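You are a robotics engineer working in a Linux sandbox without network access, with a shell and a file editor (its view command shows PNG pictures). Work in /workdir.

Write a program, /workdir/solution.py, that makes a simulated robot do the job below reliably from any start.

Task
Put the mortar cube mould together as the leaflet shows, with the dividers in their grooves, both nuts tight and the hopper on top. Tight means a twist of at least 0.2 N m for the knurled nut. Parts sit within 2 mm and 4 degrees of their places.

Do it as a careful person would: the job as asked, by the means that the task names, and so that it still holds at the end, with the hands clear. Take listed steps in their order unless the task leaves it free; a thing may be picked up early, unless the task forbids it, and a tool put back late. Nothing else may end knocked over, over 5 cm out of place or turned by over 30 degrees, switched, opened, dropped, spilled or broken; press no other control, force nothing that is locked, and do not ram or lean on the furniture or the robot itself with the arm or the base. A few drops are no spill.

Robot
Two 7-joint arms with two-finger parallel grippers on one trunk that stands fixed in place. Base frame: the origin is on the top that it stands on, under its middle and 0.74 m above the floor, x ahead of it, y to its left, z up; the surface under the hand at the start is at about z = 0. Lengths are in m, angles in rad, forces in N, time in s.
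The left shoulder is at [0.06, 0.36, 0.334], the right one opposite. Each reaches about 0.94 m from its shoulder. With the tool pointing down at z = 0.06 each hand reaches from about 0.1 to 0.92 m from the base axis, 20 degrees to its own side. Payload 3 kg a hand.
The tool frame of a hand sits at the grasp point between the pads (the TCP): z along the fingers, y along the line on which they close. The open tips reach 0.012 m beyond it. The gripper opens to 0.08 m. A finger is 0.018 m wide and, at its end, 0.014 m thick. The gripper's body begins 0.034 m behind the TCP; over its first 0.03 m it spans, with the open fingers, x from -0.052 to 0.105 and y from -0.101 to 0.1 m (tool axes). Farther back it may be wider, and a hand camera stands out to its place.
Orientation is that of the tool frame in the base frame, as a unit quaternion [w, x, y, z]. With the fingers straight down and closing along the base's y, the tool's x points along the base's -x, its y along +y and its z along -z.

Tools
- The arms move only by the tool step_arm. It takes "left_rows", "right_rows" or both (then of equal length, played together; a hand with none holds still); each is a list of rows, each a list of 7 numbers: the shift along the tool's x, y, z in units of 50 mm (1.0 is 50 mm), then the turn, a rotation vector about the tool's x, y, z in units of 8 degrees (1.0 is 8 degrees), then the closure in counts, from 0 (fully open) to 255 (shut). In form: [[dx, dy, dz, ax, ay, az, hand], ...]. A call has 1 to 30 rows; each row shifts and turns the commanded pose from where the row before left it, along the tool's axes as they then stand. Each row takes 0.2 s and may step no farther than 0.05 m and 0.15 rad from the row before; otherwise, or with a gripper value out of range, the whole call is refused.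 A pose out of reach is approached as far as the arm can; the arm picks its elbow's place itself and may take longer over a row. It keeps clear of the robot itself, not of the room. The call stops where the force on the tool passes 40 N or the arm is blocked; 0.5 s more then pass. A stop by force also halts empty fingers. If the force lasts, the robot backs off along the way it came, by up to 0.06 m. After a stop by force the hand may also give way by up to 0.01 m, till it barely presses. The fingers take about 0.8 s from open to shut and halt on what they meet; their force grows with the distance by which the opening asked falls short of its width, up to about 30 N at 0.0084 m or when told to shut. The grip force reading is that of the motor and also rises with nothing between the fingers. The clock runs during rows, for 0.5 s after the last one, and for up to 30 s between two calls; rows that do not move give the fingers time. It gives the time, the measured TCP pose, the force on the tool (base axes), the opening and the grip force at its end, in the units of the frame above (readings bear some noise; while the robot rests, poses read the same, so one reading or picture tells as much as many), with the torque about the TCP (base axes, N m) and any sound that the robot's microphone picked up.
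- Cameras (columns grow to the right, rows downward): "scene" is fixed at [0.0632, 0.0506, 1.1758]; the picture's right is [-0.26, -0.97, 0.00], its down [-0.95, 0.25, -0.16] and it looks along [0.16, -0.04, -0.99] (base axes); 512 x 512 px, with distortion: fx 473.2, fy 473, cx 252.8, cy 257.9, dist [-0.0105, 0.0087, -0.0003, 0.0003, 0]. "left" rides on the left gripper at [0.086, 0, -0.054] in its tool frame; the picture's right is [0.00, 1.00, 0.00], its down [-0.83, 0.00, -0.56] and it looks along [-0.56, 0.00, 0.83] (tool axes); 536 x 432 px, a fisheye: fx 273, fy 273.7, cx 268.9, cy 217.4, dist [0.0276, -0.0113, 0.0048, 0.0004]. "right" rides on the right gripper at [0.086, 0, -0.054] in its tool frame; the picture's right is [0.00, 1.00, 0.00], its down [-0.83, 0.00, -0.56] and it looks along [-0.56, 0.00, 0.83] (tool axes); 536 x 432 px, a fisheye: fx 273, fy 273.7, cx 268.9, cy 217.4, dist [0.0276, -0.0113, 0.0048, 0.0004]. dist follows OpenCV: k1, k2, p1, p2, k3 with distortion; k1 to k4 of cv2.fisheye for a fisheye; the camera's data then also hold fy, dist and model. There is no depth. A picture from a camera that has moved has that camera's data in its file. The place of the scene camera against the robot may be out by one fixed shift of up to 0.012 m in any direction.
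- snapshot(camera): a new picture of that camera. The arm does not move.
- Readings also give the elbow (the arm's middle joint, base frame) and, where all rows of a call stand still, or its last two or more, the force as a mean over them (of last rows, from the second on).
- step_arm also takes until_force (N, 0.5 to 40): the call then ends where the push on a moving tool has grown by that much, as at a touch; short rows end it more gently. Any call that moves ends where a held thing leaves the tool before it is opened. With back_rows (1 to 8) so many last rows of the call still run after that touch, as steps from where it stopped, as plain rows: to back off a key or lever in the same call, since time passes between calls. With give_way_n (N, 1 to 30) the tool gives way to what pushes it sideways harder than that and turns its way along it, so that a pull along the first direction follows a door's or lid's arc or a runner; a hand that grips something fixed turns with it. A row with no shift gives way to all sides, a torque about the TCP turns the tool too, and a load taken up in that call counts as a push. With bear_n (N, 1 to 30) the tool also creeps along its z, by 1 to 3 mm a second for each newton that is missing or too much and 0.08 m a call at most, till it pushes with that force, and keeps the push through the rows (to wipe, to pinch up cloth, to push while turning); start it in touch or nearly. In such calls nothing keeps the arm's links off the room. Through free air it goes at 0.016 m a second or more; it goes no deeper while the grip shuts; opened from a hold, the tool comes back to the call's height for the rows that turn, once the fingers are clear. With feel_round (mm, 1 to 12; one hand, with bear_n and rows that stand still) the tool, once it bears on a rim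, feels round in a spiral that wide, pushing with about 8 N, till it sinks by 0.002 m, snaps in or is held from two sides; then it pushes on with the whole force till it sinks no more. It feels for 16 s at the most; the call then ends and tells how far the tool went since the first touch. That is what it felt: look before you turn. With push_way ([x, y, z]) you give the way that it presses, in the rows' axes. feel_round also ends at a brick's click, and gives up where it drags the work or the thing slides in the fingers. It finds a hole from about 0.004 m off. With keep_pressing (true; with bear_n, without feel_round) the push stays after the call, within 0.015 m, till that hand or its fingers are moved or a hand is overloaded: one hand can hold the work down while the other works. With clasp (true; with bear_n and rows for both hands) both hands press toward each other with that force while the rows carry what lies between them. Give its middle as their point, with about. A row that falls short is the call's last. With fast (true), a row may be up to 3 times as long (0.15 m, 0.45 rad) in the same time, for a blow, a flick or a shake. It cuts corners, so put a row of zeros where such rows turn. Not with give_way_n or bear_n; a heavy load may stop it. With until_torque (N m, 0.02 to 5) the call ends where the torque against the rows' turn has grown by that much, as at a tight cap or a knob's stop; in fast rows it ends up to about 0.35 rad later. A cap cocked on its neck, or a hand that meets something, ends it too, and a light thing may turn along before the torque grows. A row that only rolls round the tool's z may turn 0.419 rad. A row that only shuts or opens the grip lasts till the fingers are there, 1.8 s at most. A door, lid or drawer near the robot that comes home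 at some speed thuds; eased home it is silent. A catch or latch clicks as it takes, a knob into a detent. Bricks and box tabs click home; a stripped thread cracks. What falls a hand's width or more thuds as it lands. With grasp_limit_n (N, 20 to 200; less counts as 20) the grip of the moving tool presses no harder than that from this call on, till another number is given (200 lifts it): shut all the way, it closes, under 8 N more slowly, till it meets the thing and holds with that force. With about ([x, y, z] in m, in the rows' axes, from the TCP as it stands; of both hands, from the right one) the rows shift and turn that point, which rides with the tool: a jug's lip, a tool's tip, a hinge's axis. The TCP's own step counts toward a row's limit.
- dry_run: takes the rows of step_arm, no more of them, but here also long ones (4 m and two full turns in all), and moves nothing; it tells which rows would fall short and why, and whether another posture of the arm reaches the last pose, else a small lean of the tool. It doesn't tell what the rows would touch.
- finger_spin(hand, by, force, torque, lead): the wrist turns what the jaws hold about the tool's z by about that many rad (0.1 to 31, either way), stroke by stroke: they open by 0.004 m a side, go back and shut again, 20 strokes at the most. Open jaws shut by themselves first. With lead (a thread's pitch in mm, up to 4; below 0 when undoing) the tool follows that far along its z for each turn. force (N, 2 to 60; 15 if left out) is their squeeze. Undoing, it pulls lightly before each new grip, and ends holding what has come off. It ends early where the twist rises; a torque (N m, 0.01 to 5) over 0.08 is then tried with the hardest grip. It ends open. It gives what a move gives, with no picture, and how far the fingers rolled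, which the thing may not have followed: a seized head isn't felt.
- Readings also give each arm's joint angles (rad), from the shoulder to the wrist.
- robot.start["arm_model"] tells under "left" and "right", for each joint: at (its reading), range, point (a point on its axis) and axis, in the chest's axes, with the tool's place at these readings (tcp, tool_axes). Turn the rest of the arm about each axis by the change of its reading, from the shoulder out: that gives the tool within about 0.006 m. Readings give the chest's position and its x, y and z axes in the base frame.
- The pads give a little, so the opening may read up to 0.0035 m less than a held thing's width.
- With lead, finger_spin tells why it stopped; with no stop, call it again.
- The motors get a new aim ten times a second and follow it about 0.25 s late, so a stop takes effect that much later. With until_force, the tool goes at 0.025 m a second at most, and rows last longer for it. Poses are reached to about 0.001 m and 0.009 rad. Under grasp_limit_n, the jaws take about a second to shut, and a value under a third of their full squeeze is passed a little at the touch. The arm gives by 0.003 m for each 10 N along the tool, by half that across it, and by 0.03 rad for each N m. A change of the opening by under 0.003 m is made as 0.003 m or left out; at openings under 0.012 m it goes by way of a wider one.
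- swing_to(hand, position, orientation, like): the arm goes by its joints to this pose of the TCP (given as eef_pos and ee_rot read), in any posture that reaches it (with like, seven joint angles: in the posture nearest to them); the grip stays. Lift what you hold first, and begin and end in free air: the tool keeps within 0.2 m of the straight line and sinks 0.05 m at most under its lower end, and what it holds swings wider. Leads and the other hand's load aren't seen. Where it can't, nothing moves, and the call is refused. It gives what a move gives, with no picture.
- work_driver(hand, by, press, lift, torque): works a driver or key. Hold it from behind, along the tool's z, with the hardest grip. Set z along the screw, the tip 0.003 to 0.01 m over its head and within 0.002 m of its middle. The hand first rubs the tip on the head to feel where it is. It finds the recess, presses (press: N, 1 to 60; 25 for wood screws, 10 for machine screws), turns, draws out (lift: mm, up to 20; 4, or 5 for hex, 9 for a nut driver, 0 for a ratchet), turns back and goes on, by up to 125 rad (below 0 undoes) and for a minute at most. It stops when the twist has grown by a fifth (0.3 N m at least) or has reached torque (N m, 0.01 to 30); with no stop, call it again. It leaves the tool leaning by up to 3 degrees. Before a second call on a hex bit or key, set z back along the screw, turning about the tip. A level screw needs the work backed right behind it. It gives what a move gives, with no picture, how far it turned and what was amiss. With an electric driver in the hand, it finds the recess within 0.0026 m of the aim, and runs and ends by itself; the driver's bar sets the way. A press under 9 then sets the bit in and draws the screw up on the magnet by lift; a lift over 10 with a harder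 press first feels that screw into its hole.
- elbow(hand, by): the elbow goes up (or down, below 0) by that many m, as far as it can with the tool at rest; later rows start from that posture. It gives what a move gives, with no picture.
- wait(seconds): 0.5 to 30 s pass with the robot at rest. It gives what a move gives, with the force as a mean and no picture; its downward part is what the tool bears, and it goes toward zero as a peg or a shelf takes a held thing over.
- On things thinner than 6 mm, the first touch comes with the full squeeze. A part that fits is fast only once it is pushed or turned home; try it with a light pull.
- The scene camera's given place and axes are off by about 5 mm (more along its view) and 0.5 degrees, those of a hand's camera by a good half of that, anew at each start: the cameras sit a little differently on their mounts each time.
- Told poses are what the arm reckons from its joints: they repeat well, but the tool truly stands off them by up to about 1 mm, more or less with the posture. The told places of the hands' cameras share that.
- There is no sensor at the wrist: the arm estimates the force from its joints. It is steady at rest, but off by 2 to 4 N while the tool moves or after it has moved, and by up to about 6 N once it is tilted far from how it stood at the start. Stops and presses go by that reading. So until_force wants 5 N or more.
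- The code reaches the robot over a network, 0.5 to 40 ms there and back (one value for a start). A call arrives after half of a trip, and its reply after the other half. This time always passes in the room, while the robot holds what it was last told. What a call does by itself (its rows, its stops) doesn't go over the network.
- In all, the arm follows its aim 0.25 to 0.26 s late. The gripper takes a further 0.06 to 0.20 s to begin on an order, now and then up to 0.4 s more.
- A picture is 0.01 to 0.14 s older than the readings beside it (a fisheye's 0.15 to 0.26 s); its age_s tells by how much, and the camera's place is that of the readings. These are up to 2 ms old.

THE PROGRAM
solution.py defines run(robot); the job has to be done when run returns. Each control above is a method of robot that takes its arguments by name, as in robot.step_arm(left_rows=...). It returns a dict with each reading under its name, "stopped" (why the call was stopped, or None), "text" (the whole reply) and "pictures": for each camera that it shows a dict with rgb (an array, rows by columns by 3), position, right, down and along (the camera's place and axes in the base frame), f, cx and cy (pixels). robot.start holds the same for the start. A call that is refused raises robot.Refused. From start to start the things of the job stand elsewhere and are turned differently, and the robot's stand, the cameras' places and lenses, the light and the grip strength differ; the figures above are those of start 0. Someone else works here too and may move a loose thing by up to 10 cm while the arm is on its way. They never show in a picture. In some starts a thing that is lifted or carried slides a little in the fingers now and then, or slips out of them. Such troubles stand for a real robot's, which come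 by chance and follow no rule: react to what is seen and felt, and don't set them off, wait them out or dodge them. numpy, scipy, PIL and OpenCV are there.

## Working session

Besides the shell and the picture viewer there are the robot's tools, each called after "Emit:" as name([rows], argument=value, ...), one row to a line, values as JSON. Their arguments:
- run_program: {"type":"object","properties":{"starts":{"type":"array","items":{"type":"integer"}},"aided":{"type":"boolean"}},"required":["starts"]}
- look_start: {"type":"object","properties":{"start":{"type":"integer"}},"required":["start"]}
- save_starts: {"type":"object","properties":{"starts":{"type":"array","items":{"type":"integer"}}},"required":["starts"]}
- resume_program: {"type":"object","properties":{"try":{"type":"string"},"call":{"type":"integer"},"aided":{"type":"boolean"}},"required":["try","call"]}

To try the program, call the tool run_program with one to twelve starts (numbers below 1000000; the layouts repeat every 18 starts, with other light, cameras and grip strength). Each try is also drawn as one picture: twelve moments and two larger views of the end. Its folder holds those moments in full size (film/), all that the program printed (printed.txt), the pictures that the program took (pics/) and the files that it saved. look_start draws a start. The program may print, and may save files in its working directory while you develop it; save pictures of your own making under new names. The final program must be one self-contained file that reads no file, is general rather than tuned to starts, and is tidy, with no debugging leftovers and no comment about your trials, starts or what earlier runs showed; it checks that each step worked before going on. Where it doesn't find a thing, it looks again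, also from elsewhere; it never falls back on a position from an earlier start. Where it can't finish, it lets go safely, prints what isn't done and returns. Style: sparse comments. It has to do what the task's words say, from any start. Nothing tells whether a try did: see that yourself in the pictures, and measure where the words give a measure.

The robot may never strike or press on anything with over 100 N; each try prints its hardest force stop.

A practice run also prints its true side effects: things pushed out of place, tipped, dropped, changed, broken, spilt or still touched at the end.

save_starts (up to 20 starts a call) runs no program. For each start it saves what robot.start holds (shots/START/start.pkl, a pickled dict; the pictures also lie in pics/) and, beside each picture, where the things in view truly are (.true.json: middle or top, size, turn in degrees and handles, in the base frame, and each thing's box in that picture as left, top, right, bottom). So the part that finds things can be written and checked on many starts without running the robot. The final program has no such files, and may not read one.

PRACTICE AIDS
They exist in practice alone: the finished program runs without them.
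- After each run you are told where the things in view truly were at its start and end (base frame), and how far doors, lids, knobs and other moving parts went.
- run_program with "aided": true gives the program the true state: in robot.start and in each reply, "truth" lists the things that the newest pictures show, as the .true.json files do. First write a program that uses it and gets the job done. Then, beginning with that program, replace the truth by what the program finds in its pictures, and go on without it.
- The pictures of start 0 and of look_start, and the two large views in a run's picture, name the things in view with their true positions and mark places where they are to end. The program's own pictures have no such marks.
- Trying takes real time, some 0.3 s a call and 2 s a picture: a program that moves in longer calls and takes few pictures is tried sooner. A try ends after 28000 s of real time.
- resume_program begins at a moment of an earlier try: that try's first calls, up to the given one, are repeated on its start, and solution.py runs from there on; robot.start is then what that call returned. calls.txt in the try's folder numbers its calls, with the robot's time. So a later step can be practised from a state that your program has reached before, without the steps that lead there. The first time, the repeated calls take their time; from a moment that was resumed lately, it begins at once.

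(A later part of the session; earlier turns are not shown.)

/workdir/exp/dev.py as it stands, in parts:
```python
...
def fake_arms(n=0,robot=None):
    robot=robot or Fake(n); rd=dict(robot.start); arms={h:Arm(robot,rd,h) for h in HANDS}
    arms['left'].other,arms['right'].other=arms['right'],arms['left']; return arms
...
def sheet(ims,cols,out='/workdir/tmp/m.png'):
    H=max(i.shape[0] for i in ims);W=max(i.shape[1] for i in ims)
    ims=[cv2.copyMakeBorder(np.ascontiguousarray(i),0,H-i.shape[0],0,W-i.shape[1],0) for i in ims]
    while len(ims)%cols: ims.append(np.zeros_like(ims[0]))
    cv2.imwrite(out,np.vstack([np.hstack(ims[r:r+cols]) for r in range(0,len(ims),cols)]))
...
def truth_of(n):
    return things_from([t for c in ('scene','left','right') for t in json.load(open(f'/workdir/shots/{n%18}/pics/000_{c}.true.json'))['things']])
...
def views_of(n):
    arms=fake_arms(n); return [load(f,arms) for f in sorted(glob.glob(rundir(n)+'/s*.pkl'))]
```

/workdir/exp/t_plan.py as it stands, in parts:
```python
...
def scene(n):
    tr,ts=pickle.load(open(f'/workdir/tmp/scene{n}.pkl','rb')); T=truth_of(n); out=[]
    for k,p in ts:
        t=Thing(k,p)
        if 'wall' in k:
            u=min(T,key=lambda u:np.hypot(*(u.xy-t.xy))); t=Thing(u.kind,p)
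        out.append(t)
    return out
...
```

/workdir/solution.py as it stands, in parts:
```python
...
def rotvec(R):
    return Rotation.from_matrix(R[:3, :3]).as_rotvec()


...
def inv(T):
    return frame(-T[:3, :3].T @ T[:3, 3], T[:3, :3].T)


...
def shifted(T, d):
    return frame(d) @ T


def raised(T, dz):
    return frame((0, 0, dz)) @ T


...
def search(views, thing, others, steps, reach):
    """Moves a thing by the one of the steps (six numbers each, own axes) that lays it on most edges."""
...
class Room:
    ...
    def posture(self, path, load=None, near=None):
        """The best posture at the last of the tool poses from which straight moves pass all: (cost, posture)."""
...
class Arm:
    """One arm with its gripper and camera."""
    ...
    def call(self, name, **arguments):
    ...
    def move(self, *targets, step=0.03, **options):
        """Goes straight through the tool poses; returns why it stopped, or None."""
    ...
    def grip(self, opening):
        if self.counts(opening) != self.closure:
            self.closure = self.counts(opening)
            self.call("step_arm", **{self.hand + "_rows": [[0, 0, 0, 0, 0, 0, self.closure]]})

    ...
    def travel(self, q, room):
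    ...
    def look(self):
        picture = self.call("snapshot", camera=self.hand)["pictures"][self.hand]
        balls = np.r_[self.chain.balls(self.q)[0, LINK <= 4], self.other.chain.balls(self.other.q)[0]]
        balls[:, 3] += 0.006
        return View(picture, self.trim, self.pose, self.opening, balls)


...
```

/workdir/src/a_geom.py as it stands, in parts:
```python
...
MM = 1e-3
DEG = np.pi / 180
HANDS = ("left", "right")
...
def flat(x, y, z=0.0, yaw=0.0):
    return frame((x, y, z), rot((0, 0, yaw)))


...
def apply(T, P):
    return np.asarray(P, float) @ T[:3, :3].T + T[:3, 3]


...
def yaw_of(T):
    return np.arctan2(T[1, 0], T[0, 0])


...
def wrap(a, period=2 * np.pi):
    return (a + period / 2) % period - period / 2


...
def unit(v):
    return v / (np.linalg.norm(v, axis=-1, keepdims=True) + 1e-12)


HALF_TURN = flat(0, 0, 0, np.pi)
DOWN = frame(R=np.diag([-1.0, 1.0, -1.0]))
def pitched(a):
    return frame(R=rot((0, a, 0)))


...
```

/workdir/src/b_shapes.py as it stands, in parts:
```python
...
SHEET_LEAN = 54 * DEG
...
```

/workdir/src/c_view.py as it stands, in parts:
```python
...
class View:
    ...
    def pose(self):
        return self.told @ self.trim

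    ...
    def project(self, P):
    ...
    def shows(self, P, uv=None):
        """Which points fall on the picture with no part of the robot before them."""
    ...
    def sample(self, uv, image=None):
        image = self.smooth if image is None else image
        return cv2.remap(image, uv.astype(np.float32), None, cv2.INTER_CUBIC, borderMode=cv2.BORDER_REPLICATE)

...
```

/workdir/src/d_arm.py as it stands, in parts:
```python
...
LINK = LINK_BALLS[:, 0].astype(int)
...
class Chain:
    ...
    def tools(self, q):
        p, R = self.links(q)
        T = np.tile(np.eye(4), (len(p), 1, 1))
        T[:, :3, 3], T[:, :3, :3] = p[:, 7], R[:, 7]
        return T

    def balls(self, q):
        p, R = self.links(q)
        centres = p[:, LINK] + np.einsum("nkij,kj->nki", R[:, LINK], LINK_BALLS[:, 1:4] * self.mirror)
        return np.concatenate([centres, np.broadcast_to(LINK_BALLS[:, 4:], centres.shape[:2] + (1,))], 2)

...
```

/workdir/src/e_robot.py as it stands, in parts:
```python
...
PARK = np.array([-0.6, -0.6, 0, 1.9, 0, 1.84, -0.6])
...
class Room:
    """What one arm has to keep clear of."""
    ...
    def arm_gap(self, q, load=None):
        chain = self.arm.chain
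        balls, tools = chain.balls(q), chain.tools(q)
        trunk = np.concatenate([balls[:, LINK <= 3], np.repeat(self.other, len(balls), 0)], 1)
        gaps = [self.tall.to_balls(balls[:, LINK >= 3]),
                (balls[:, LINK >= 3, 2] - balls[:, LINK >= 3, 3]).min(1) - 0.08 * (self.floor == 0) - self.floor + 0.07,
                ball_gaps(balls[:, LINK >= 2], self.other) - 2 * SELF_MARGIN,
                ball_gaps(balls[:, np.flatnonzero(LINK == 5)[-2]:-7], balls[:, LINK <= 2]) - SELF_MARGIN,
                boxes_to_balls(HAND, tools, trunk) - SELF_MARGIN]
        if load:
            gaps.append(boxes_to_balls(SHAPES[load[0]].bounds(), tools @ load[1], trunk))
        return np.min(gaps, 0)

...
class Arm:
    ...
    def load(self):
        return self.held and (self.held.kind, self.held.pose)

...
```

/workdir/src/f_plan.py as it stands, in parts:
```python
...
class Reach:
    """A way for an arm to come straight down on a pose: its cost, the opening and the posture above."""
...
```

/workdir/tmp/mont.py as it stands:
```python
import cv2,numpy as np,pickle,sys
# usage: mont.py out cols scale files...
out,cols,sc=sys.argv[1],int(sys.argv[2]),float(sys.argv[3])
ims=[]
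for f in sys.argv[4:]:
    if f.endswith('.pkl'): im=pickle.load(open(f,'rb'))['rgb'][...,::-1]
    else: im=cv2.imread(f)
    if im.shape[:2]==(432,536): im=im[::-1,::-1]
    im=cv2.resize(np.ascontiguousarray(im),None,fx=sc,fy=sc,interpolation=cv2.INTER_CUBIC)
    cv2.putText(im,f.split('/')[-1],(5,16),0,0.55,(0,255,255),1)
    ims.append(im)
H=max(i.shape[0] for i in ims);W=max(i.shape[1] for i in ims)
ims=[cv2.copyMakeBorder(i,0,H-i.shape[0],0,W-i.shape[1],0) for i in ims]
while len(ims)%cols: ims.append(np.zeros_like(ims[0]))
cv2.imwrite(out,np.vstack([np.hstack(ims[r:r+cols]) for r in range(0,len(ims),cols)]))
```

```bash
cd /workdir && python - <<'E'
s=open('src/e_robot.py').read()
s=s.replace('''                (balls[:, LINK >= 3, 2] - balls[:, LINK >= 3, 3]).min(1) - 0.08 * (self.floor == 0) - self.floor + 0.07,
''','''                (balls[:, :, 2] - balls[:, :, 3])[:, (LINK >= 3) & (LINK <= 6)].min(1) - max(self.floor, 0.085),
''')
open('src/e_robot.py','w').write(s)
E
python - <<'E'
import pickle,glob
for f in sorted(glob.glob('/workdir/runs/004_start0/*.pkl')):
    p=pickle.load(open(f,'rb'))
    if 'read' in p:
        h=p['cam']; r=p['read']
        if h in('left','right') and r[h+'_gripper_width']<.03: print(f[-8:],h,r[h+'_eef_pos'],r[h+'_wrist_force'],r[h+'_torque'],r[h+'_gripper_width'])
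E
cat > tmp/dbg.py <<'E'
import sys; a=sys.argv; sys.argv=a[:1]
exec(open('/workdir/exp/t_plan.py').read())
n=int(a[1]); xy=np.array([float(a[2]),float(a[3])])
arms=fake_arms(n); things=scene(n)
for b in arms.values():
    b.readings[b.hand+'_joint angles']=list(PARK); b.readings[b.hand+'_eef_pos']=list(b.chain.tools(PARK)[0][:3,3])
t=min([t for t in things if t.kind!='rack'],key=lambda t:np.hypot(*(t.xy-xy))); print(t.kind,t.xy,yaw_of(t.pose)/DEG)
rooms={h:Room(b,[u for u in things if u is not t]) for h,b in arms.items()}
for x in (-90,-65,-45,-20,0,20,45,65,90):
    line=f'{x:4d} '
    for yaw in (0,180):
        for p in (0,10,20,32,45):
            g=flat(x*MM,0,.034,yaw*DEG)@DOWN@pitched(p*DEG); c=''
            for h in HANDS:
                r=Reach(rooms[h],t.kind,t.pose,g,.05); c+='-' if r.opening is None else 'x' if r.q is None else str(min(9,int(r.cost)))
            line+=c+' '
        line+='| '
    print(line)
E
for c in "0 .13 -.23" "1 .14 -.02" "2 .03 .16" "3 .17 -.06" "4 .06 .14" "8 .18 .01" "8 .01 .17" "15 .14 .5"; do python tmp/dbg.py $c; done
```

```text
/cl1.pkl right [0.4709, -0.074, 0.0142] [1.0, -0.8, 1.6] [0.25, -0.1, 0.0] 0.0198
0/d0.pkl right [0.3037, -0.1906, 0.08] [1.1, -1.0, 1.2] [0.3, 0.01, -0.08] 0.022
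0/d1.pkl right [0.3035, -0.1912, 0.0407] [2.8, -0.4, 1.2] [0.11, 0.23, 0.0] 0.0077
0/d2.pkl right [0.3038, -0.1918, 0.1212] [3.0, -0.1, -2.9] [0.16, 0.17, -0.11] 0.0077
0/d3.pkl right [0.3599, 0.0016, 0.1205] [1.2, -2.0, 0.0] [0.27, -0.03, -0.07] 0.0077
0/h4.pkl right [0.4142, -0.2881, 0.0287] [1.3, -0.5, 0.5] [0.04, 0.12, -0.02] 0.0031
0/h5.pkl right [0.4133, -0.2884, 0.1784] [2.4, 0.6, -2.3] [0.13, 0.3, -0.06] 0.0031
0/w0.pkl right [0.2536, 0.0518, 0.0307] [-0.2, 0.1, 0.9] [0.11, -0.19, -0.06] 0.0141
0/w1.pkl right [0.2529, 0.0518, 0.1297] [1.2, -0.5, -3.9] [0.18, 0.04, -0.11] 0.0141
0/w2.pkl right [0.3599, -0.0212, 0.14] [-0.1, 0.5, -1.9] [0.05, -0.16, -0.15] 0.0141
side wall [ 0.13 -0.23] -11.800695380412956
 -90 -- -- -- -- -- | -- -- -- -- -- | 
 -65 -- -- -- -- -- | -- -- -- -- -- | 
 -45 -- -- -- -- -- | -- -- -- -- -- | 
 -20 -- -- -- -- -- | -- -- -- -- -- | 
   0 -- -- -- -- -- | -- -- -- -- -- | 
  20 -- -- -- -- -- | -- -- -- -- -- | 
  45 -- xx xx -- -- | -- -- -- -- -- | 
  65 xx x2 12 0x -- | xx xx -- -- -- | 
  90 x2 01 13 -- -- | x2 xx xx -- -- | 
middle wall [ 0.14 -0.02] 86.10743981157935
 -90 12 -- -- -- -- | 12 02 x3 -- -- | 
 -65 -- -- -- -- -- | -- -- 23 xx xx | 
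 -45 -- -- -- -- -- | -- -- -- -- -- | 
 -20 -- -- -- -- -- | -- -- -- -- -- | 
   0 -- -- -- -- -- | -- -- -- -- -- | 
  20 -- -- -- -- -- | -- -- -- -- -- | 
  45 -- -- -- -- -- | -- -- -- -- -- | 
  65 -- -- -- -- -- | -- -- -- -- -- | 
  90 -- -- -- 3x xx | -- -- -- -- -- | 
middle wall [0.03 0.16] -33.779964627247395
 -90 -- -- -- -- -- | -- -- -- -- -- | 
 -65 -- -- -- -- -- | -- -- -- -- -- | 
 -45 -- xx xx -- -- | -- -- -- -- -- | 
 -20 xx -- -- -- -- | xx xx -- -- -- | 
   0 -- -- -- -- -- | -- -- -- -- -- | 
  20 -- -- -- -- -- | -- -- -- -- -- | 
  45 -- -- -- -- -- | -- -- -- -- -- | 
  65 -- -- -- -- -- | -- -- -- -- -- | 
  90 -- -- -- -- -- | -- -- -- -- -- | 
side wall [ 0.17 -0.06] 63.97439363780047
 -90 12 -- -- -- -- | 11 x2 xx xx xx | 
 -65 -- -- -- -- -- | -- -- xx xx xx | 
 -45 -- -- -- -- -- | -- -- -- -- -- | 
 -20 -- -- -- -- -- | -- -- -- -- -- | 
   0 -- -- -- -- -- | -- -- -- -- -- | 
  20 -- -- -- -- -- | -- -- -- -- -- | 
  45 -- -- -- -- -- | -- -- -- -- -- | 
  65 21 11 00 00 xx | 11 -- -- -- -- | 
  90 00 00 00 00 xx | 00 11 -- -- -- | 
middle wall [0.06 0.14] -76.71257904520073
 -90 -- -- -- -- -- | xx -- -- -- -- | 
 -65 -- -- xx -- -- | xx xx xx -- -- | 
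 -45 -- xx x2 -- -- | 3x xx xx -- -- | 
 -20 3x 3x x1 -- -- | -- -- xx -- -- | 
   0 xx 3x -- -- -- | -- -- -- -- -- | 
  20 -- -- -- -- -- | -- -- -- -- -- | 
  45 -- -- -- -- -- | -- -- -- -- -- | 
  65 -- -- -- -- -- | -- -- -- -- -- | 
  90 -- -- -- -- -- | -- -- -- -- -- | 
middle wall [0.18 0.01] -79.95635124709808
 -90 20 -- -- -- -- | 21 20 2x xx xx | 
 -65 -- -- -- -- -- | -- -- 31 3x xx | 
 -45 -- -- -- -- -- | -- -- -- -- -- | 
 -20 -- -- -- -- -- | -- -- -- -- -- | 
   0 -- -- -- -- -- | -- -- -- -- -- | 
  20 -- -- -- -- -- | -- -- -- -- -- | 
  45 -- -- -- -- -- | -- -- -- -- -- | 
  65 -- -- -- 01 xx | -- -- -- -- -- | 
  90 02 01 01 01 xx | 00 11 -- -- -- | 
side wall [0.01 0.17] -3.878456356242799
 -90 xx xx xx -- -- | xx xx 2x 12 xx | 
 -65 xx xx xx -- -- | xx xx xx xx xx | 
 -45 xx xx xx -- -- | xx xx xx -- -- | 
 -20 xx xx xx -- -- | xx xx xx -- -- | 
   0 xx xx xx -- -- | xx xx xx -- -- | 
  20 xx xx xx -- -- | xx xx xx -- -- | 
  45 xx xx xx -- -- | xx xx xx -- -- | 
  65 xx xx 2x 3x xx | xx xx xx -- -- | 
  90 2x 2x 21 30 xx | 2x xx xx -- -- | 
side wall [0.14 0.5 ] -31.94706693549959
 -90 xx -- -- -- -- | xx xx 2x 2x xx | 
 -65 -- -- -- -- -- | -- -- -- xx xx | 
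 -45 -- -- -- -- -- | -- -- -- -- -- | 
 -20 -- -- -- -- -- | -- -- -- -- -- | 
   0 -- -- -- -- -- | -- -- -- -- -- | 
  20 -- -- -- -- -- | -- -- -- -- -- | 
  45 -- -- -- -- -- | -- -- -- -- -- | 
  65 -- -- xx xx -- | -- -- -- -- -- | 
  90 xx xx 2x -- -- | xx xx -- -- -- | 
```

```bash
cd /workdir && cat > exp/e5.py <<'E'
import re
def probe(a,T0,way,step,n=27):
    up=raised(T0,max(0,.16-T0[2,3]))
    def row(A,B):
        s=inv(A)@B; return [*map(float,s[:3,3]/.05),*map(float,rotvec(s)/(8*DEG)),a.closure]
    Ts=[a.aim,up,T0]+[shifted(T0,way*step*(k+1)) for k in range(n)]
    txt=a.robot.dry_run(**{a.hand+'_rows':[row(A,B) for A,B in zip(Ts,Ts[1:])]})['text']
    m=re.search(r'row (\d+)',txt)
    return (int(m.group(1)) if m and 'short' in txt else None),txt
def run(robot):
    rd=dict(robot.start); arms=[Arm(robot,rd,h) for h in HANDS]; arms[0].other,arms[1].other=arms[1],arms[0]
    for a in arms: a.move(raised(a.aim,max(0,.36-a.aim[2,3])))
    for a in arms: a.travel(PARK,Room(a,[],0.27))
    a=arms[1]; room=Room(a,[],.12); a.grip(.03)
    out=open('probe.txt','w')
    for (cx,cy),via,r0,dirs in (((0,0),(.28,-.05),.22,(30,0,-45,-90)),((.06,.36),(.3,.16),.30,(-20,-55,-90)),((.06,-.36),(.36,-.3),.34,(0,45,80))):
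      for yaw in (0,90,-90):
        c,q=room.posture([flat(*via,.2,yaw*DEG)@DOWN],near=a.q); a.travel(q,room)
        if cx==0 or yaw==0: a.look()
        for d in dirs:
          for z in (.034,.10):
            u=np.array([np.cos(d*DEG),np.sin(d*DEG),0]); T=flat(cx+r0*u[0],cy+r0*u[1],z,yaw*DEG)@DOWN
            k,txt=probe(a,T,-u,.008)
            r=None
            if k and k>2:
                r=r0-(k-3)*.008; T=flat(cx+(r+.004)*u[0],cy+(r+.004)*u[1],z,yaw*DEG)@DOWN
                k,txt=probe(a,T,-u,.001,16); r=r+.004-(k-3)*.001 if k else None
            print((cx,cy),'yaw',yaw,'dir',d,'z',z,'last ok r',r and round(r,3),k,txt[:170].replace('\n',' '),file=out,flush=True)
E
cat src/*.py exp/rec.py exp/e5.py > solution.py; ls src
```

```text
a_geom.py
b_shapes.py
c_view.py
c_viewfind.py
d_arm.py
e_robot.py
f_plan.py
```

Emit:
run_program(starts=[2])

```text
start 2: the program ran to its end; ended at 54 s after 127 calls; force stops 0; side effects: none; picture: runs/007_start2/film.png
truly, at the start (base frame, m): mould base middle [0.383, 0.069, 0.038], turned 73.0 degrees; mould middle wall middle [0.031, 0.155, 0.02], turned -34.0 degrees; mould side wall middle [0.179, 0.225, 0.02], turned -83.0 degrees; mould side wall middle [0.141, -0.19, 0.02], turned -85.0 degrees; mould divider middle [0.243, 0.363, 0.026], turned -91.0 degrees; mould divider middle [0.243, 0.325, 0.026], turned -91.0 degrees; mould divider middle [0.242, 0.287, 0.026], turned -91.0 degrees; mould divider middle [0.242, 0.249, 0.026], turned -91.0 degrees; clamp bar middle [0.534, 0.375, 0.009], turned 8.0 degrees; mould divider middle [0.36, -0.147, 0.026], turned -85.0 degrees; mould divider middle [0.364, -0.185, 0.026], turned -85.0 degrees; mould divider middle [0.367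, -0.222, 0.026], turned -85.0 degrees; mould divider middle [0.37, -0.26, 0.026], turned -85.0 degrees; clamp bar middle [0.423, 0.329, 0.009], turned -81.0 degrees; filling hopper middle [0.483, -0.19, 0.02], turned -80.0 degrees; knurled nut middle [0.441, 0.405, 0.009], turned -43.0 degrees
truly, at the end (base frame, m): mould base middle [0.383, 0.069, 0.038], turned 73.0 degrees; mould middle wall middle [0.031, 0.155, 0.02], turned -34.0 degrees; mould side wall middle [0.179, 0.225, 0.02], turned -83.0 degrees; mould side wall middle [0.141, -0.19, 0.02], turned -85.0 degrees; mould divider middle [0.243, 0.363, 0.026], turned -91.0 degrees; mould divider middle [0.243, 0.325, 0.026], turned -91.0 degrees; mould divider middle [0.242, 0.287, 0.026], turned -91.0 degrees; mould divider middle [0.242, 0.249, 0.026], turned -91.0 degrees; clamp bar middle [0.534, 0.375, 0.009], turned 8.0 degrees; mould divider middle [0.36, -0.147, 0.026], turned -85.0 degrees; mould divider middle [0.364, -0.185, 0.026], turned -85.0 degrees; mould divider middle [0.367, -0.222, 0.026], turned -85.0 degrees; mould divider middle [0.37, -0.26, 0.026], turned -85.0 degrees; clamp bar middle [0.423, 0.329, 0.009], turned -81.0 degrees; filling hopper middle [0.483, -0.19, 0.02], turned -80.0 degrees; knurled nut middle [0.441, 0.405, 0.009], turned -43.0 degrees
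```

```bash
cd /workdir && cut -c1-60 runs/007_start2/probe.txt | sed 's/right hand.*//; s/every row.*//' | paste - - | column -t | cut -c1-170; grep -o "(the arm.*" runs/007_start2/probe.txt | cut -c1-70 | sort | uniq -c; python tmp/mont.py tmp/m.png 2 1.3 runs/007_start2/s00[0-3].pkl
```

```text
bash: column: command not found
```

View /workdir/tmp/m.png

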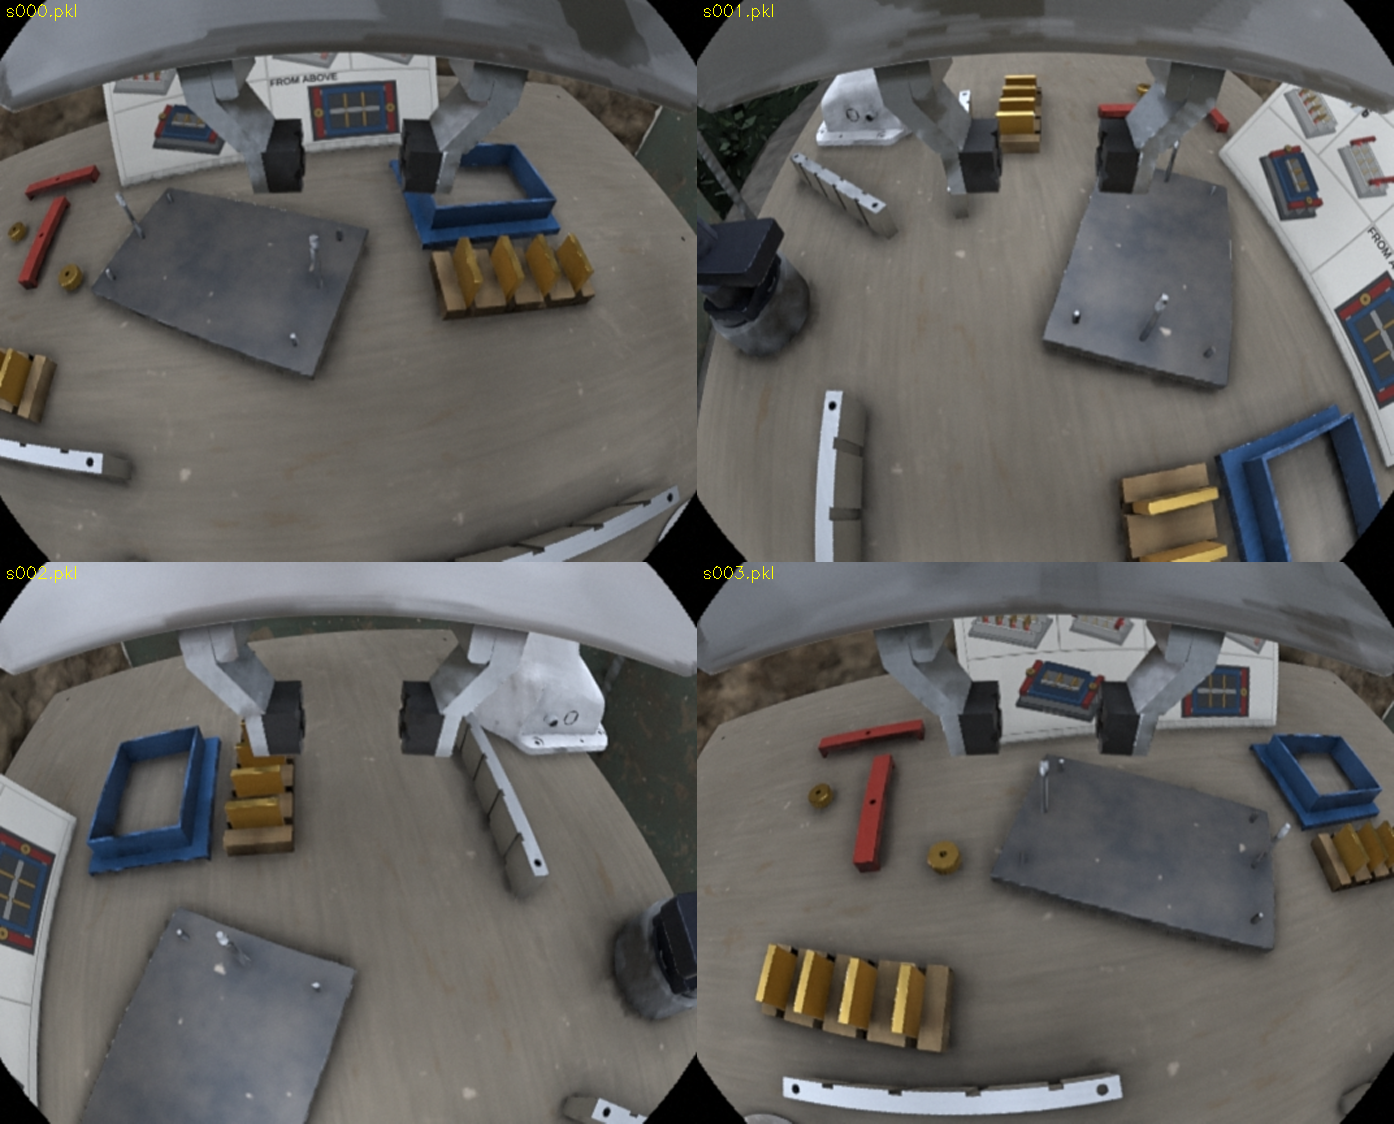

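```bash
cd /workdir && python - <<'E'
import re
L=open('runs/007_start2/probe.txt').read().strip().split('\n')
print(L[0]); 
for a,b in zip(L[::2],L[1::2]):
    f=lambda l:(re.search(r'last ok r (\S+ \S+)',l).group(1), 'body' if 'body' in l else 'other' if 'other' in l else 'ok' if 'every' in l else l[-45:])
    print(a.split(' z ')[0],f(a),f(b))
E
```

```text
(0, 0) yaw 0 dir 30 z 0.034 last ok r 0.097 2 right hand would fall short: row 2, 3, 4, 5, 6, 7, 8, 9, 10, 11, 12, 13, 14, 15, 16, 17, 18 (row 2: the arm would meet the robot's body; short by 0.104 m and 0.0 rad; no 
(0, 0) yaw 0 dir 30 ('0.097 2', 'body') ('0.074 1', 'body')
(0, 0) yaw 0 dir 0 ('0.132 15', 'body') ('0.111 12', 'body')
(0, 0) yaw 0 dir -45 ('None 1', '1: joint 2, 4 at its end (1 is at the shoulde') ('None 1', '(1 is at the shoulder); short by 0.031 m and ')
(0, 0) yaw 0 dir -90 ('None 1', '6, 27, 28, 29 (row 1: joint 2, 4 at its end (') ('None 1', '6, 27, 28, 29 (row 1: joint 2, 4 at its end (')
(0, 0) yaw 90 dir 30 ('0.113 2', 'body') ('0.089 2', 'body')
(0, 0) yaw 90 dir 0 ('0.132 15', 'body') ('0.108 15', 'body')
(0, 0) yaw 90 dir -45 ('None 1', '1: joint 2, 4 at its end (1 is at the shoulde') ('None 1', '(1 is at the shoulder); short by 0.031 m and ')
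(0, 0) yaw 90 dir -90 ('None 1', '8, 29 (row 1: joint 2, 4 at its end (1 is at ') ('None 1', '9 (row 1: joint 2, 4 at its end (1 is at the ')
(0, 0) yaw -90 dir 30 ('None None', 'ok') ('None None', 'ok')
(0, 0) yaw -90 dir 0 ('0.132 7', 'body') ('0.108 15', 'body')
(0, 0) yaw -90 dir -45 ('None 1', '6, 27, 28, 29 (row 1: the arm would meet the ') ('None 1', '6, 27, 28, 29 (row 1: the arm would meet the ')
(0, 0) yaw -90 dir -90 ('None 1', '6, 27, 28, 29 (row 1: the arm would meet the ') ('None 1', '6, 27, 28, 29 (row 1: the arm would meet the ')
(0.06, 0.36) yaw 0 dir -20 ('0.205 14', 'body') ('0.193 10', 'body')
(0.06, 0.36) yaw 0 dir -55 ('0.194 1', 'other') ('0.19 13', 'other')
(0.06, 0.36) yaw 0 dir -90 ('0.281 10', 'body') ('0.201 10', 'body')
(0.06, 0.36) yaw 90 dir -20 ('0.198 13', 'body') ('0.198 13', 'body')
(0.06, 0.36) yaw 90 dir -55 ('0.186 1', 'other') ('0.19 13', 'other')
(0.06, 0.36) yaw 90 dir -90 ('0.17 1', 'other') ('0.18 15', 'other')
(0.06, 0.36) yaw -90 dir -20 ('0.2 11', 'body') ('0.199 12', 'body')
(0.06, 0.36) yaw -90 dir -55 ('0.194 1', 'other') ('0.191 12', 'other')
(0.06, 0.36) yaw -90 dir -90 ('0.209 10', 'body') ('0.196 15', 'body')
(0.06, -0.36) yaw 0 dir 0 ('0.218 1', 'body') ('0.266 1', 'body')
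(0.06, -0.36) yaw 0 dir 45 ('0.186 1', 'body') ('0.254 13', 'other')
(0.06, -0.36) yaw 0 dir 80 ('None 1', 'body') ('None 1', 'body')
(0.06, -0.36) yaw 90 dir 0 ('0.21 1', 'body') ('0.266 1', 'body')
(0.06, -0.36) yaw 90 dir 45 ('0.178 1', 'body') ('0.254 13', 'other')
(0.06, -0.36) yaw 90 dir 80 ('None 1', '6, 27, 28, 29 (row 1: the arm would meet the ') ('None 1', 'body')
(0.06, -0.36) yaw -90 dir 0 ('0.21 1', 'body') ('0.266 1', 'body')
(0.06, -0.36) yaw -90 dir 45 ('0.186 1', 'body') ('0.254 13', 'other')
(0.06, -0.36) yaw -90 dir 80 ('None 1', 'body') ('None 1', "28, 29 (row 1: the arm would meet the robot's")
```

```bash
cd /workdir
cat > tmp/leaf.py <<'E'
import sys; sys.argv=sys.argv[:1]
exec(open('/workdir/exp/t_plan.py').read())
n=4; tr,_=pickle.load(open(f'tmp/scene{n}.pkl','rb')); things=scene(n); leaf=things[0]
vs=views_of(n)
for v in vs: v.trim[:]=tr[v.hand]
T=leaf.pose@pitched(-SHEET_LEAN)
U,V=np.meshgrid(np.arange(.21,-.21,-.0004),np.arange(.297,0,-.0004)); P=apply(T,np.c_[V.ravel(),U.ravel(),0*U.ravel()+.002])
v=vs[1]; im=v.sample(v.project(P).reshape(*U.shape,2),v.rgb).clip(0,255).astype(np.uint8)[...,::-1]
cv2.imwrite('tmp/m.png',im)
E
ls runs/002_start0 runs/003_start0 | head -60; python tmp/leaf.py
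```

```text
runs/002_start0:
a0.pkl
calls.txt
film
film.png
leaf0.pkl
leaf1.pkl
leaf2.pkl
leaf3.pkl
p0.pkl
p1.pkl
p2.pkl
p3.pkl
p4.pkl
p5.pkl
p6.pkl
pics
printed.txt
q0.pkl
q1.pkl
q2.pkl
solution.py

runs/003_start0:
calls.txt
film
film.png
pics
printed.txt
solution.py
```

View /workdir/tmp/m.png

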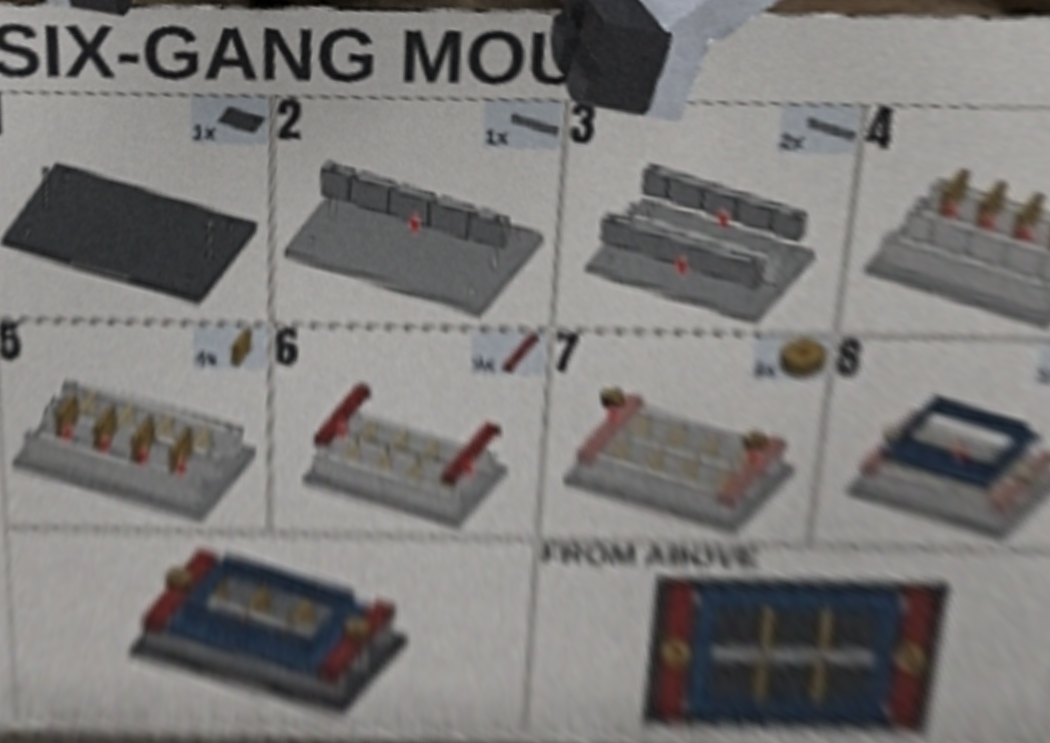

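```bash
cd /workdir && cat > tmp/lab.py <<'E'
import sys; sys.argv=sys.argv[:1]
exec(open('/workdir/exp/t_plan.py').read())
ims=[]
for n in (0,1,2,4,9,13,10,14):
    tr,_=pickle.load(open(f'tmp/scene{n}.pkl','rb')); things=scene(n); base=things[1]; vs=views_of(n)
    tb=[t for t in truth_of(n) if t.kind=='base'][0]
    if abs(wrap(yaw_of(tb.pose)-yaw_of(base.pose)))>1: base.pose=base.pose@HALF_TURN
    for v in vs: v.trim[:]=tr[v.hand]
    for T in (base.pose,base.pose@HALF_TURN):
        X,Z=np.meshgrid(np.arange(-.06,.06,.0004),np.arange(.02,-.005,-.0004)); P=apply(T,np.c_[X.ravel(),0*X.ravel()-.075,Z.ravel()]); c=apply(T,(0,-.075,.007))
        sc=[(unit(v.eye-c)@-T[:3,1])/np.linalg.norm(v.eye-c)*v.shows(P[::50]).mean() for v in vs]
        for k in np.argsort(sc)[::-1][:2]:
            v=vs[k]; im=(v.sample(v.project(P).reshape(*X.shape,2),v.rgb)*1.5).clip(0,255).astype(np.uint8)[...,::-1].copy()
            cv2.putText(im,f'{n} {sc[k]:.1f}',(2,12),0,.4,(0,255,255)); ims.append(im)
sheet(ims,4)
E
python tmp/lab.py
```

```text
(no output)
```

View /workdir/tmp/m.png

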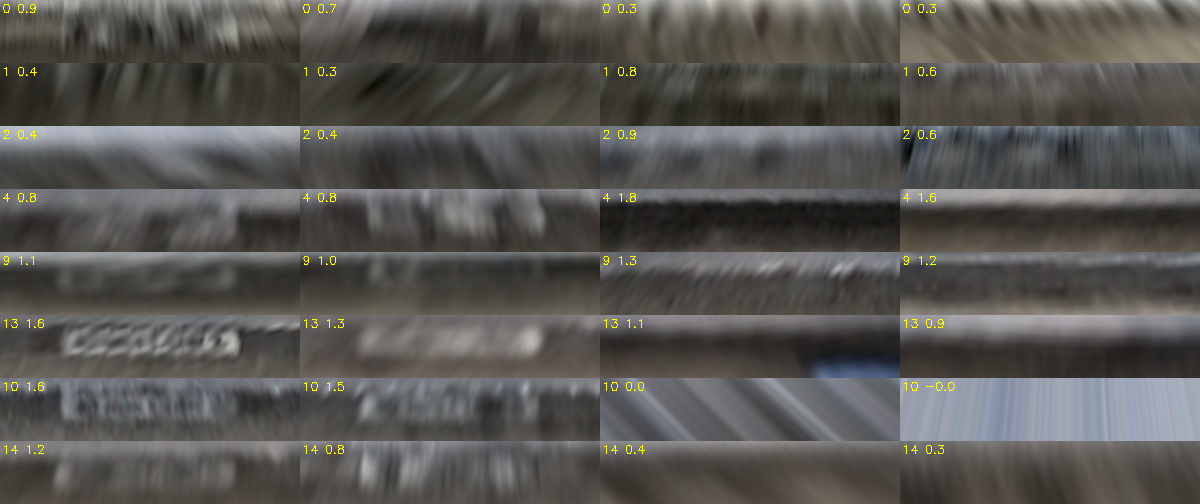

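```bash
cd /workdir && cat > exp/e6.py <<'E'
def run(robot):
    rd=dict(robot.start); arms=[Arm(robot,rd,h) for h in HANDS]; arms[0].other,arms[1].other=arms[1],arms[0]
    for a in arms: a.move(raised(a.aim,max(0,.36-a.aim[2,3])))
    for a in arms: a.travel(PARK,Room(a,[],0.27))
    a=arms[1]; room=Room(a,[],.12); out=open('probe.txt','w')
    def rep(tag):
        T=a.pose; print(f'{tag:26}',(T[:3,3]-a.aim[:3,3])*1e3,rotvec(T@inv(a.aim))/DEG,'F',a.force,file=out,flush=True)
    c,q=room.posture([flat(.38,.03,.2,.3)@DOWN],near=a.q); a.travel(q,room); rep('swing'); a.call('wait',seconds=.5); rep('wait')
    a.call('wait',seconds=1); rep('wait')
    a.move(raised(a.aim,-.02)); rep('down20'); a.call('wait',seconds=.5); rep('wait')
    for k in range(6): a.move(shifted(a.aim,(.0003,0,0))); rep('x+.3')
    for k in range(6): a.move(shifted(a.aim,(0,.0003,0))); rep('y+.3')
    for d in (.0003,-.0003,.0003,.0003):
        T=shifted(a.aim,(d,d,0)); a.move(raised(T,.004),T); rep(f'hop {d*1e3}')
    for d in (.0003,-.0003,.0003):
        T=shifted(a.aim,(d,d,0)); a.move(raised(T,.002),T); rep(f'hop2 {d*1e3}')
    for d in (.0003,-.0003,.0003):
        T=shifted(a.aim,(d,d,0)); a.move(raised(T,.004),T,T,T,T); rep(f'hop+rest {d*1e3}')
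    for d in (.2,.2,-.2):
        T=a.aim@flat(0,0,0,d*DEG); a.move(raised(T,.004),T); rep(f'hop yaw {d}')
    for d in (.2,.2,-.2):
        T=a.aim@pitched(d*DEG); a.move(raised(T,.004),T); rep(f'hop pitch {d}')
    for k in range(6): a.move(raised(a.aim,-.002),until_force=6); rep('down2 uf')
    for k in range(3): a.move(raised(a.aim,-.01),step=.002,until_force=6); rep('down10 uf')
    for k in range(2): a.move(raised(a.aim,.02)); rep('up20')
    for k in range(2): a.move(raised(a.aim,-.02)); rep('down20')
    T=a.aim
    for k in range(4): a.move(raised(T,.004),T); rep('same hop')
E
cat src/*.py exp/rec.py exp/e6.py > solution.py
```

```text
(no output)
```

Emit:
run_program(starts=[20])

```text
start 20: the program ran to its end; ended at 55 s after 55 calls; force stops 0; side effects: none; picture: runs/008_start20/film.png
truly, at the start (base frame, m): mould base middle [0.383, 0.069, 0.038], turned 73.0 degrees; mould middle wall middle [0.031, 0.155, 0.02], turned -34.0 degrees; mould side wall middle [0.179, 0.225, 0.02], turned -83.0 degrees; mould side wall middle [0.141, -0.19, 0.02], turned -85.0 degrees; mould divider middle [0.243, 0.363, 0.026], turned -91.0 degrees; mould divider middle [0.243, 0.325, 0.026], turned -91.0 degrees; mould divider middle [0.242, 0.287, 0.026], turned -91.0 degrees; mould divider middle [0.242, 0.249, 0.026], turned -91.0 degrees; clamp bar middle [0.534, 0.375, 0.009], turned 8.0 degrees; mould divider middle [0.36, -0.147, 0.026], turned -85.0 degrees; mould divider middle [0.364, -0.185, 0.026], turned -85.0 degrees; mould divider middle [0.367, -0.222, 0.026], turned -85.0 degrees; mould divider middle [0.37, -0.26, 0.026], turned -85.0 degrees; clamp bar middle [0.423, 0.329, 0.009], turned -81.0 degrees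; filling hopper middle [0.483, -0.19, 0.02], turned -80.0 degrees; knurled nut middle [0.441, 0.405, 0.009], turned -43.0 degrees
truly, at the end (base frame, m): mould base middle [0.383, 0.069, 0.038], turned 73.0 degrees; mould middle wall middle [0.031, 0.155, 0.02], turned -34.0 degrees; mould side wall middle [0.179, 0.225, 0.02], turned -83.0 degrees; mould side wall middle [0.141, -0.19, 0.02], turned -85.0 degrees; mould divider middle [0.243, 0.363, 0.026], turned -91.0 degrees; mould divider middle [0.243, 0.325, 0.026], turned -91.0 degrees; mould divider middle [0.242, 0.287, 0.026], turned -91.0 degrees; mould divider middle [0.242, 0.249, 0.026], turned -91.0 degrees; clamp bar middle [0.534, 0.375, 0.009], turned 8.0 degrees; mould divider middle [0.36, -0.147, 0.026], turned -85.0 degrees; mould divider middle [0.364, -0.185, 0.026], turned -85.0 degrees; mould divider middle [0.367, -0.222, 0.026], turned -85.0 degrees; mould divider middle [0.37, -0.26, 0.026], turned -85.0 degrees; clamp bar middle [0.423, 0.329, 0.009], turned -81.0 degrees; filling hopper middle [0.483, -0.19, 0.02], turned -80.0 degrees; knurled nut middle [0.441, 0.405, 0.009], turned -43.0 degrees
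```

```bash
cd /workdir && cat runs/008_start20/probe.txt
```

```text
swing                      [-0.5  0.4 -0.5] [ 0.03 -0.23  0.17] F [ 1.9 -2.2  0.4]
wait                       [-0.1  0.1 -0.2] [ 0.13 -0.1   0.06] F [ 2.  -2.1  0.5]
wait                       [-0.1  0.1 -0.3] [ 0.13 -0.1   0.06] F [ 1.9 -2.4  0.5]
down20                     [-0.1 -0.2 -0.2] [ 0.13 -0.1   0.06] F [ 0.1 -1.2  0.3]
wait                       [-0.5 -0.  -0.2] [ 0.13 -0.1   0.06] F [ 0.  -1.  -0.5]
x+.3                       [ 0.2  0.1 -0.1] [ 0.13 -0.1   0.06] F [1.2 0.3 0. ]
x+.3                       [-0.1  0.1 -0.1] [ 0.13 -0.1   0.06] F [1.1 0.2 0. ]
x+.3                       [-0.4  0.1 -0.1] [ 0.13 -0.1   0.06] F [1.2 0.3 0.1]
x+.3                       [-0.7  0.1 -0.1] [ 0.13 -0.1   0.06] F [1.  0.1 0. ]
x+.3                       [ 0.2 -0.5 -0. ] [ 0.13 -0.1   0.06] F [ 0.5 -0.2 -1.1]
x+.3                       [-0.1 -0.4 -0. ] [ 0.13 -0.1   0.06] F [ 0.5 -0.1 -1.1]
y+.3                       [-0.1 -0.7 -0. ] [ 0.13 -0.1   0.06] F [ 0.5 -0.3 -1.3]
y+.3                       [-0.3 -0.  -0. ] [ 0.13 -0.1   0.06] F [ 0.3 -1.2 -0.9]
y+.3                       [-0.3 -0.4 -0.1] [ 0.13 -0.1   0.06] F [ 0.1 -1.1 -0.9]
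y+.3                       [ 0.3 -0.2 -0.3] [ 0.13 -0.1   0.06] F [ 0.7 -0.6 -0.3]
y+.3                       [ 0.1 -0.4 -0.1] [ 0.13 -0.1   0.06] F [ 0.9 -0.6 -0.2]
y+.3                       [-0.2  0.3 -0. ] [ 0.13 -0.1   0.06] F [ 1.4 -0.8  0. ]
hop 0.3                    [ 0.5  0.3 -0.4] [ 0.13 -0.1   0.06] F [0.2 0.3 1.8]
hop -0.3                   [ 0.1  0.3 -0.1] [ 0.13 -0.1   0.06] F [ 2.  -0.4  1.8]
hop 0.3                    [ 0.2  0.5 -0.3] [ 0.13 -0.1   0.06] F [ 2.1 -1.6  0.1]
hop 0.3                    [-0.2  0.2 -0.4] [ 0.13 -0.1   0.06] F [ 0.8 -2.5 -1.3]
hop2 0.3                   [0.4 0.3 0.1] [ 0.13 -0.1   0.06] F [-0.1  0.  -0.4]
hop2 -0.3                  [0.6 0.5 0.4] [ 0.13 -0.1   0.06] F [-0.4 -0.2 -1.8]
hop2 0.3                   [ 0.2  0.1 -0.3] [ 0.13 -0.1   0.06] F [ 0.1  0.4 -1.3]
hop+rest 0.3               [ 0.4 -0.1  0.2] [ 0.13 -0.1   0.06] F [ 2.4 -1.7 -0.4]
hop+rest -0.3              [0.8 0.3 0.2] [ 0.13 -0.1   0.06] F [ 1.9 -2.  -1.4]
hop+rest 0.3               [ 0.5 -0.   0.2] [ 0.13 -0.1   0.06] F [ 3.7 -1.3  0.5]
hop yaw 0.2                [ 0.5  0.1 -0. ] [ 0.02 -0.11 -0.19] F [ 1.1 -1.8  0. ]
hop yaw 0.2                [ 0.6  0.2 -0.1] [ 0.02 -0.11  0.01] F [-0.1 -2.3  0.7]
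hop yaw -0.2               [ 0.6  0.2 -0.2] [ 0.02 -0.11 -0.19] F [ 2.2 -1.8  0.4]
hop pitch 0.2              [ 0.6 -0.  -0.2] [ 0.01  0.15 -0.19] F [ 0.3 -1.  -1.9]
hop pitch 0.2              [ 0.6 -0.  -0.2] [ 0.07 -0.04 -0.19] F [ 1.2 -0.5  0.7]
hop pitch -0.2             [ 0.7  0.1 -0.3] [ 0.01  0.15 -0.19] F [ 2.4 -2.2  0.9]
down2 uf                   [ 0.5 -0.   0.6] [ 0.01  0.15 -0.19] F [ 1.4 -2.8  1.2]
down2 uf                   [0.8 0.4 0.2] [ 0.01  0.15 -0.19] F [ 1.4 -2.3  0.3]
down2 uf                   [0.7 0.3 0.4] [ 0.02  0.04 -0.19] F [ 0.2 -1.4 -0.4]
down2 uf                   [-0.5  0.1  0.1] [ 0.02  0.04 -0.19] F [ 1.3 -2.5 -0.4]
down2 uf                   [-0.1 -0.1 -0.1] [-0.11  0.13 -0.19] F [ 1.7 -1.8  0. ]
down2 uf                   [-0.2 -0.1 -0.1] [-0.11  0.13 -0.19] F [ 1.6 -0.7 -0.8]
down10 uf                  [-0.2  0.1 -0.5] [-0.11  0.13 -0.19] F [ 1.  -2.7 -0.3]
down10 uf                  [-0.1  0.4 -0.2] [-0.11  0.13 -0.19] F [ 2.9  0.  -1.6]
down10 uf                  [ 0.1  0.2 -0.5] [-0.11  0.13 -0.19] F [ 3.  -3.9 -0.2]
up20                       [-0.2 -0.3 -0.8] [ 0.01  0.15 -0.19] F [1.  0.8 0.4]
up20                       [-0.   0.4 -0.5] [ 0.01  0.15 -0.19] F [ 3.  -2.2 -0.9]
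down20                     [ 0.4  0.3 -1. ] [ 0.01  0.15 -0.19] F [ 0.7 -1.8 -1.1]
down20                     [ 0.1  0.2 -0.9] [ 0.01  0.15 -0.19] F [ 3.2 -1.4  1.5]
same hop                   [ 0.3  0.1 -0.8] [ 0.01  0.15 -0.19] F [ 1.  -0.1 -0.1]
same hop                   [ 0.4  0.1 -1. ] [ 0.01  0.15 -0.19] F [ 2.2 -1.3 -0.2]
same hop                   [ 0.4  0.2 -0.7] [ 0.01  0.15 -0.19] F [ 1.2 -1.8 -1.7]
same hop                   [-0.4 -0.1 -0.8] [ 0.01  0.15 -0.19] F [ 3.  -1.5 -2.3]
```

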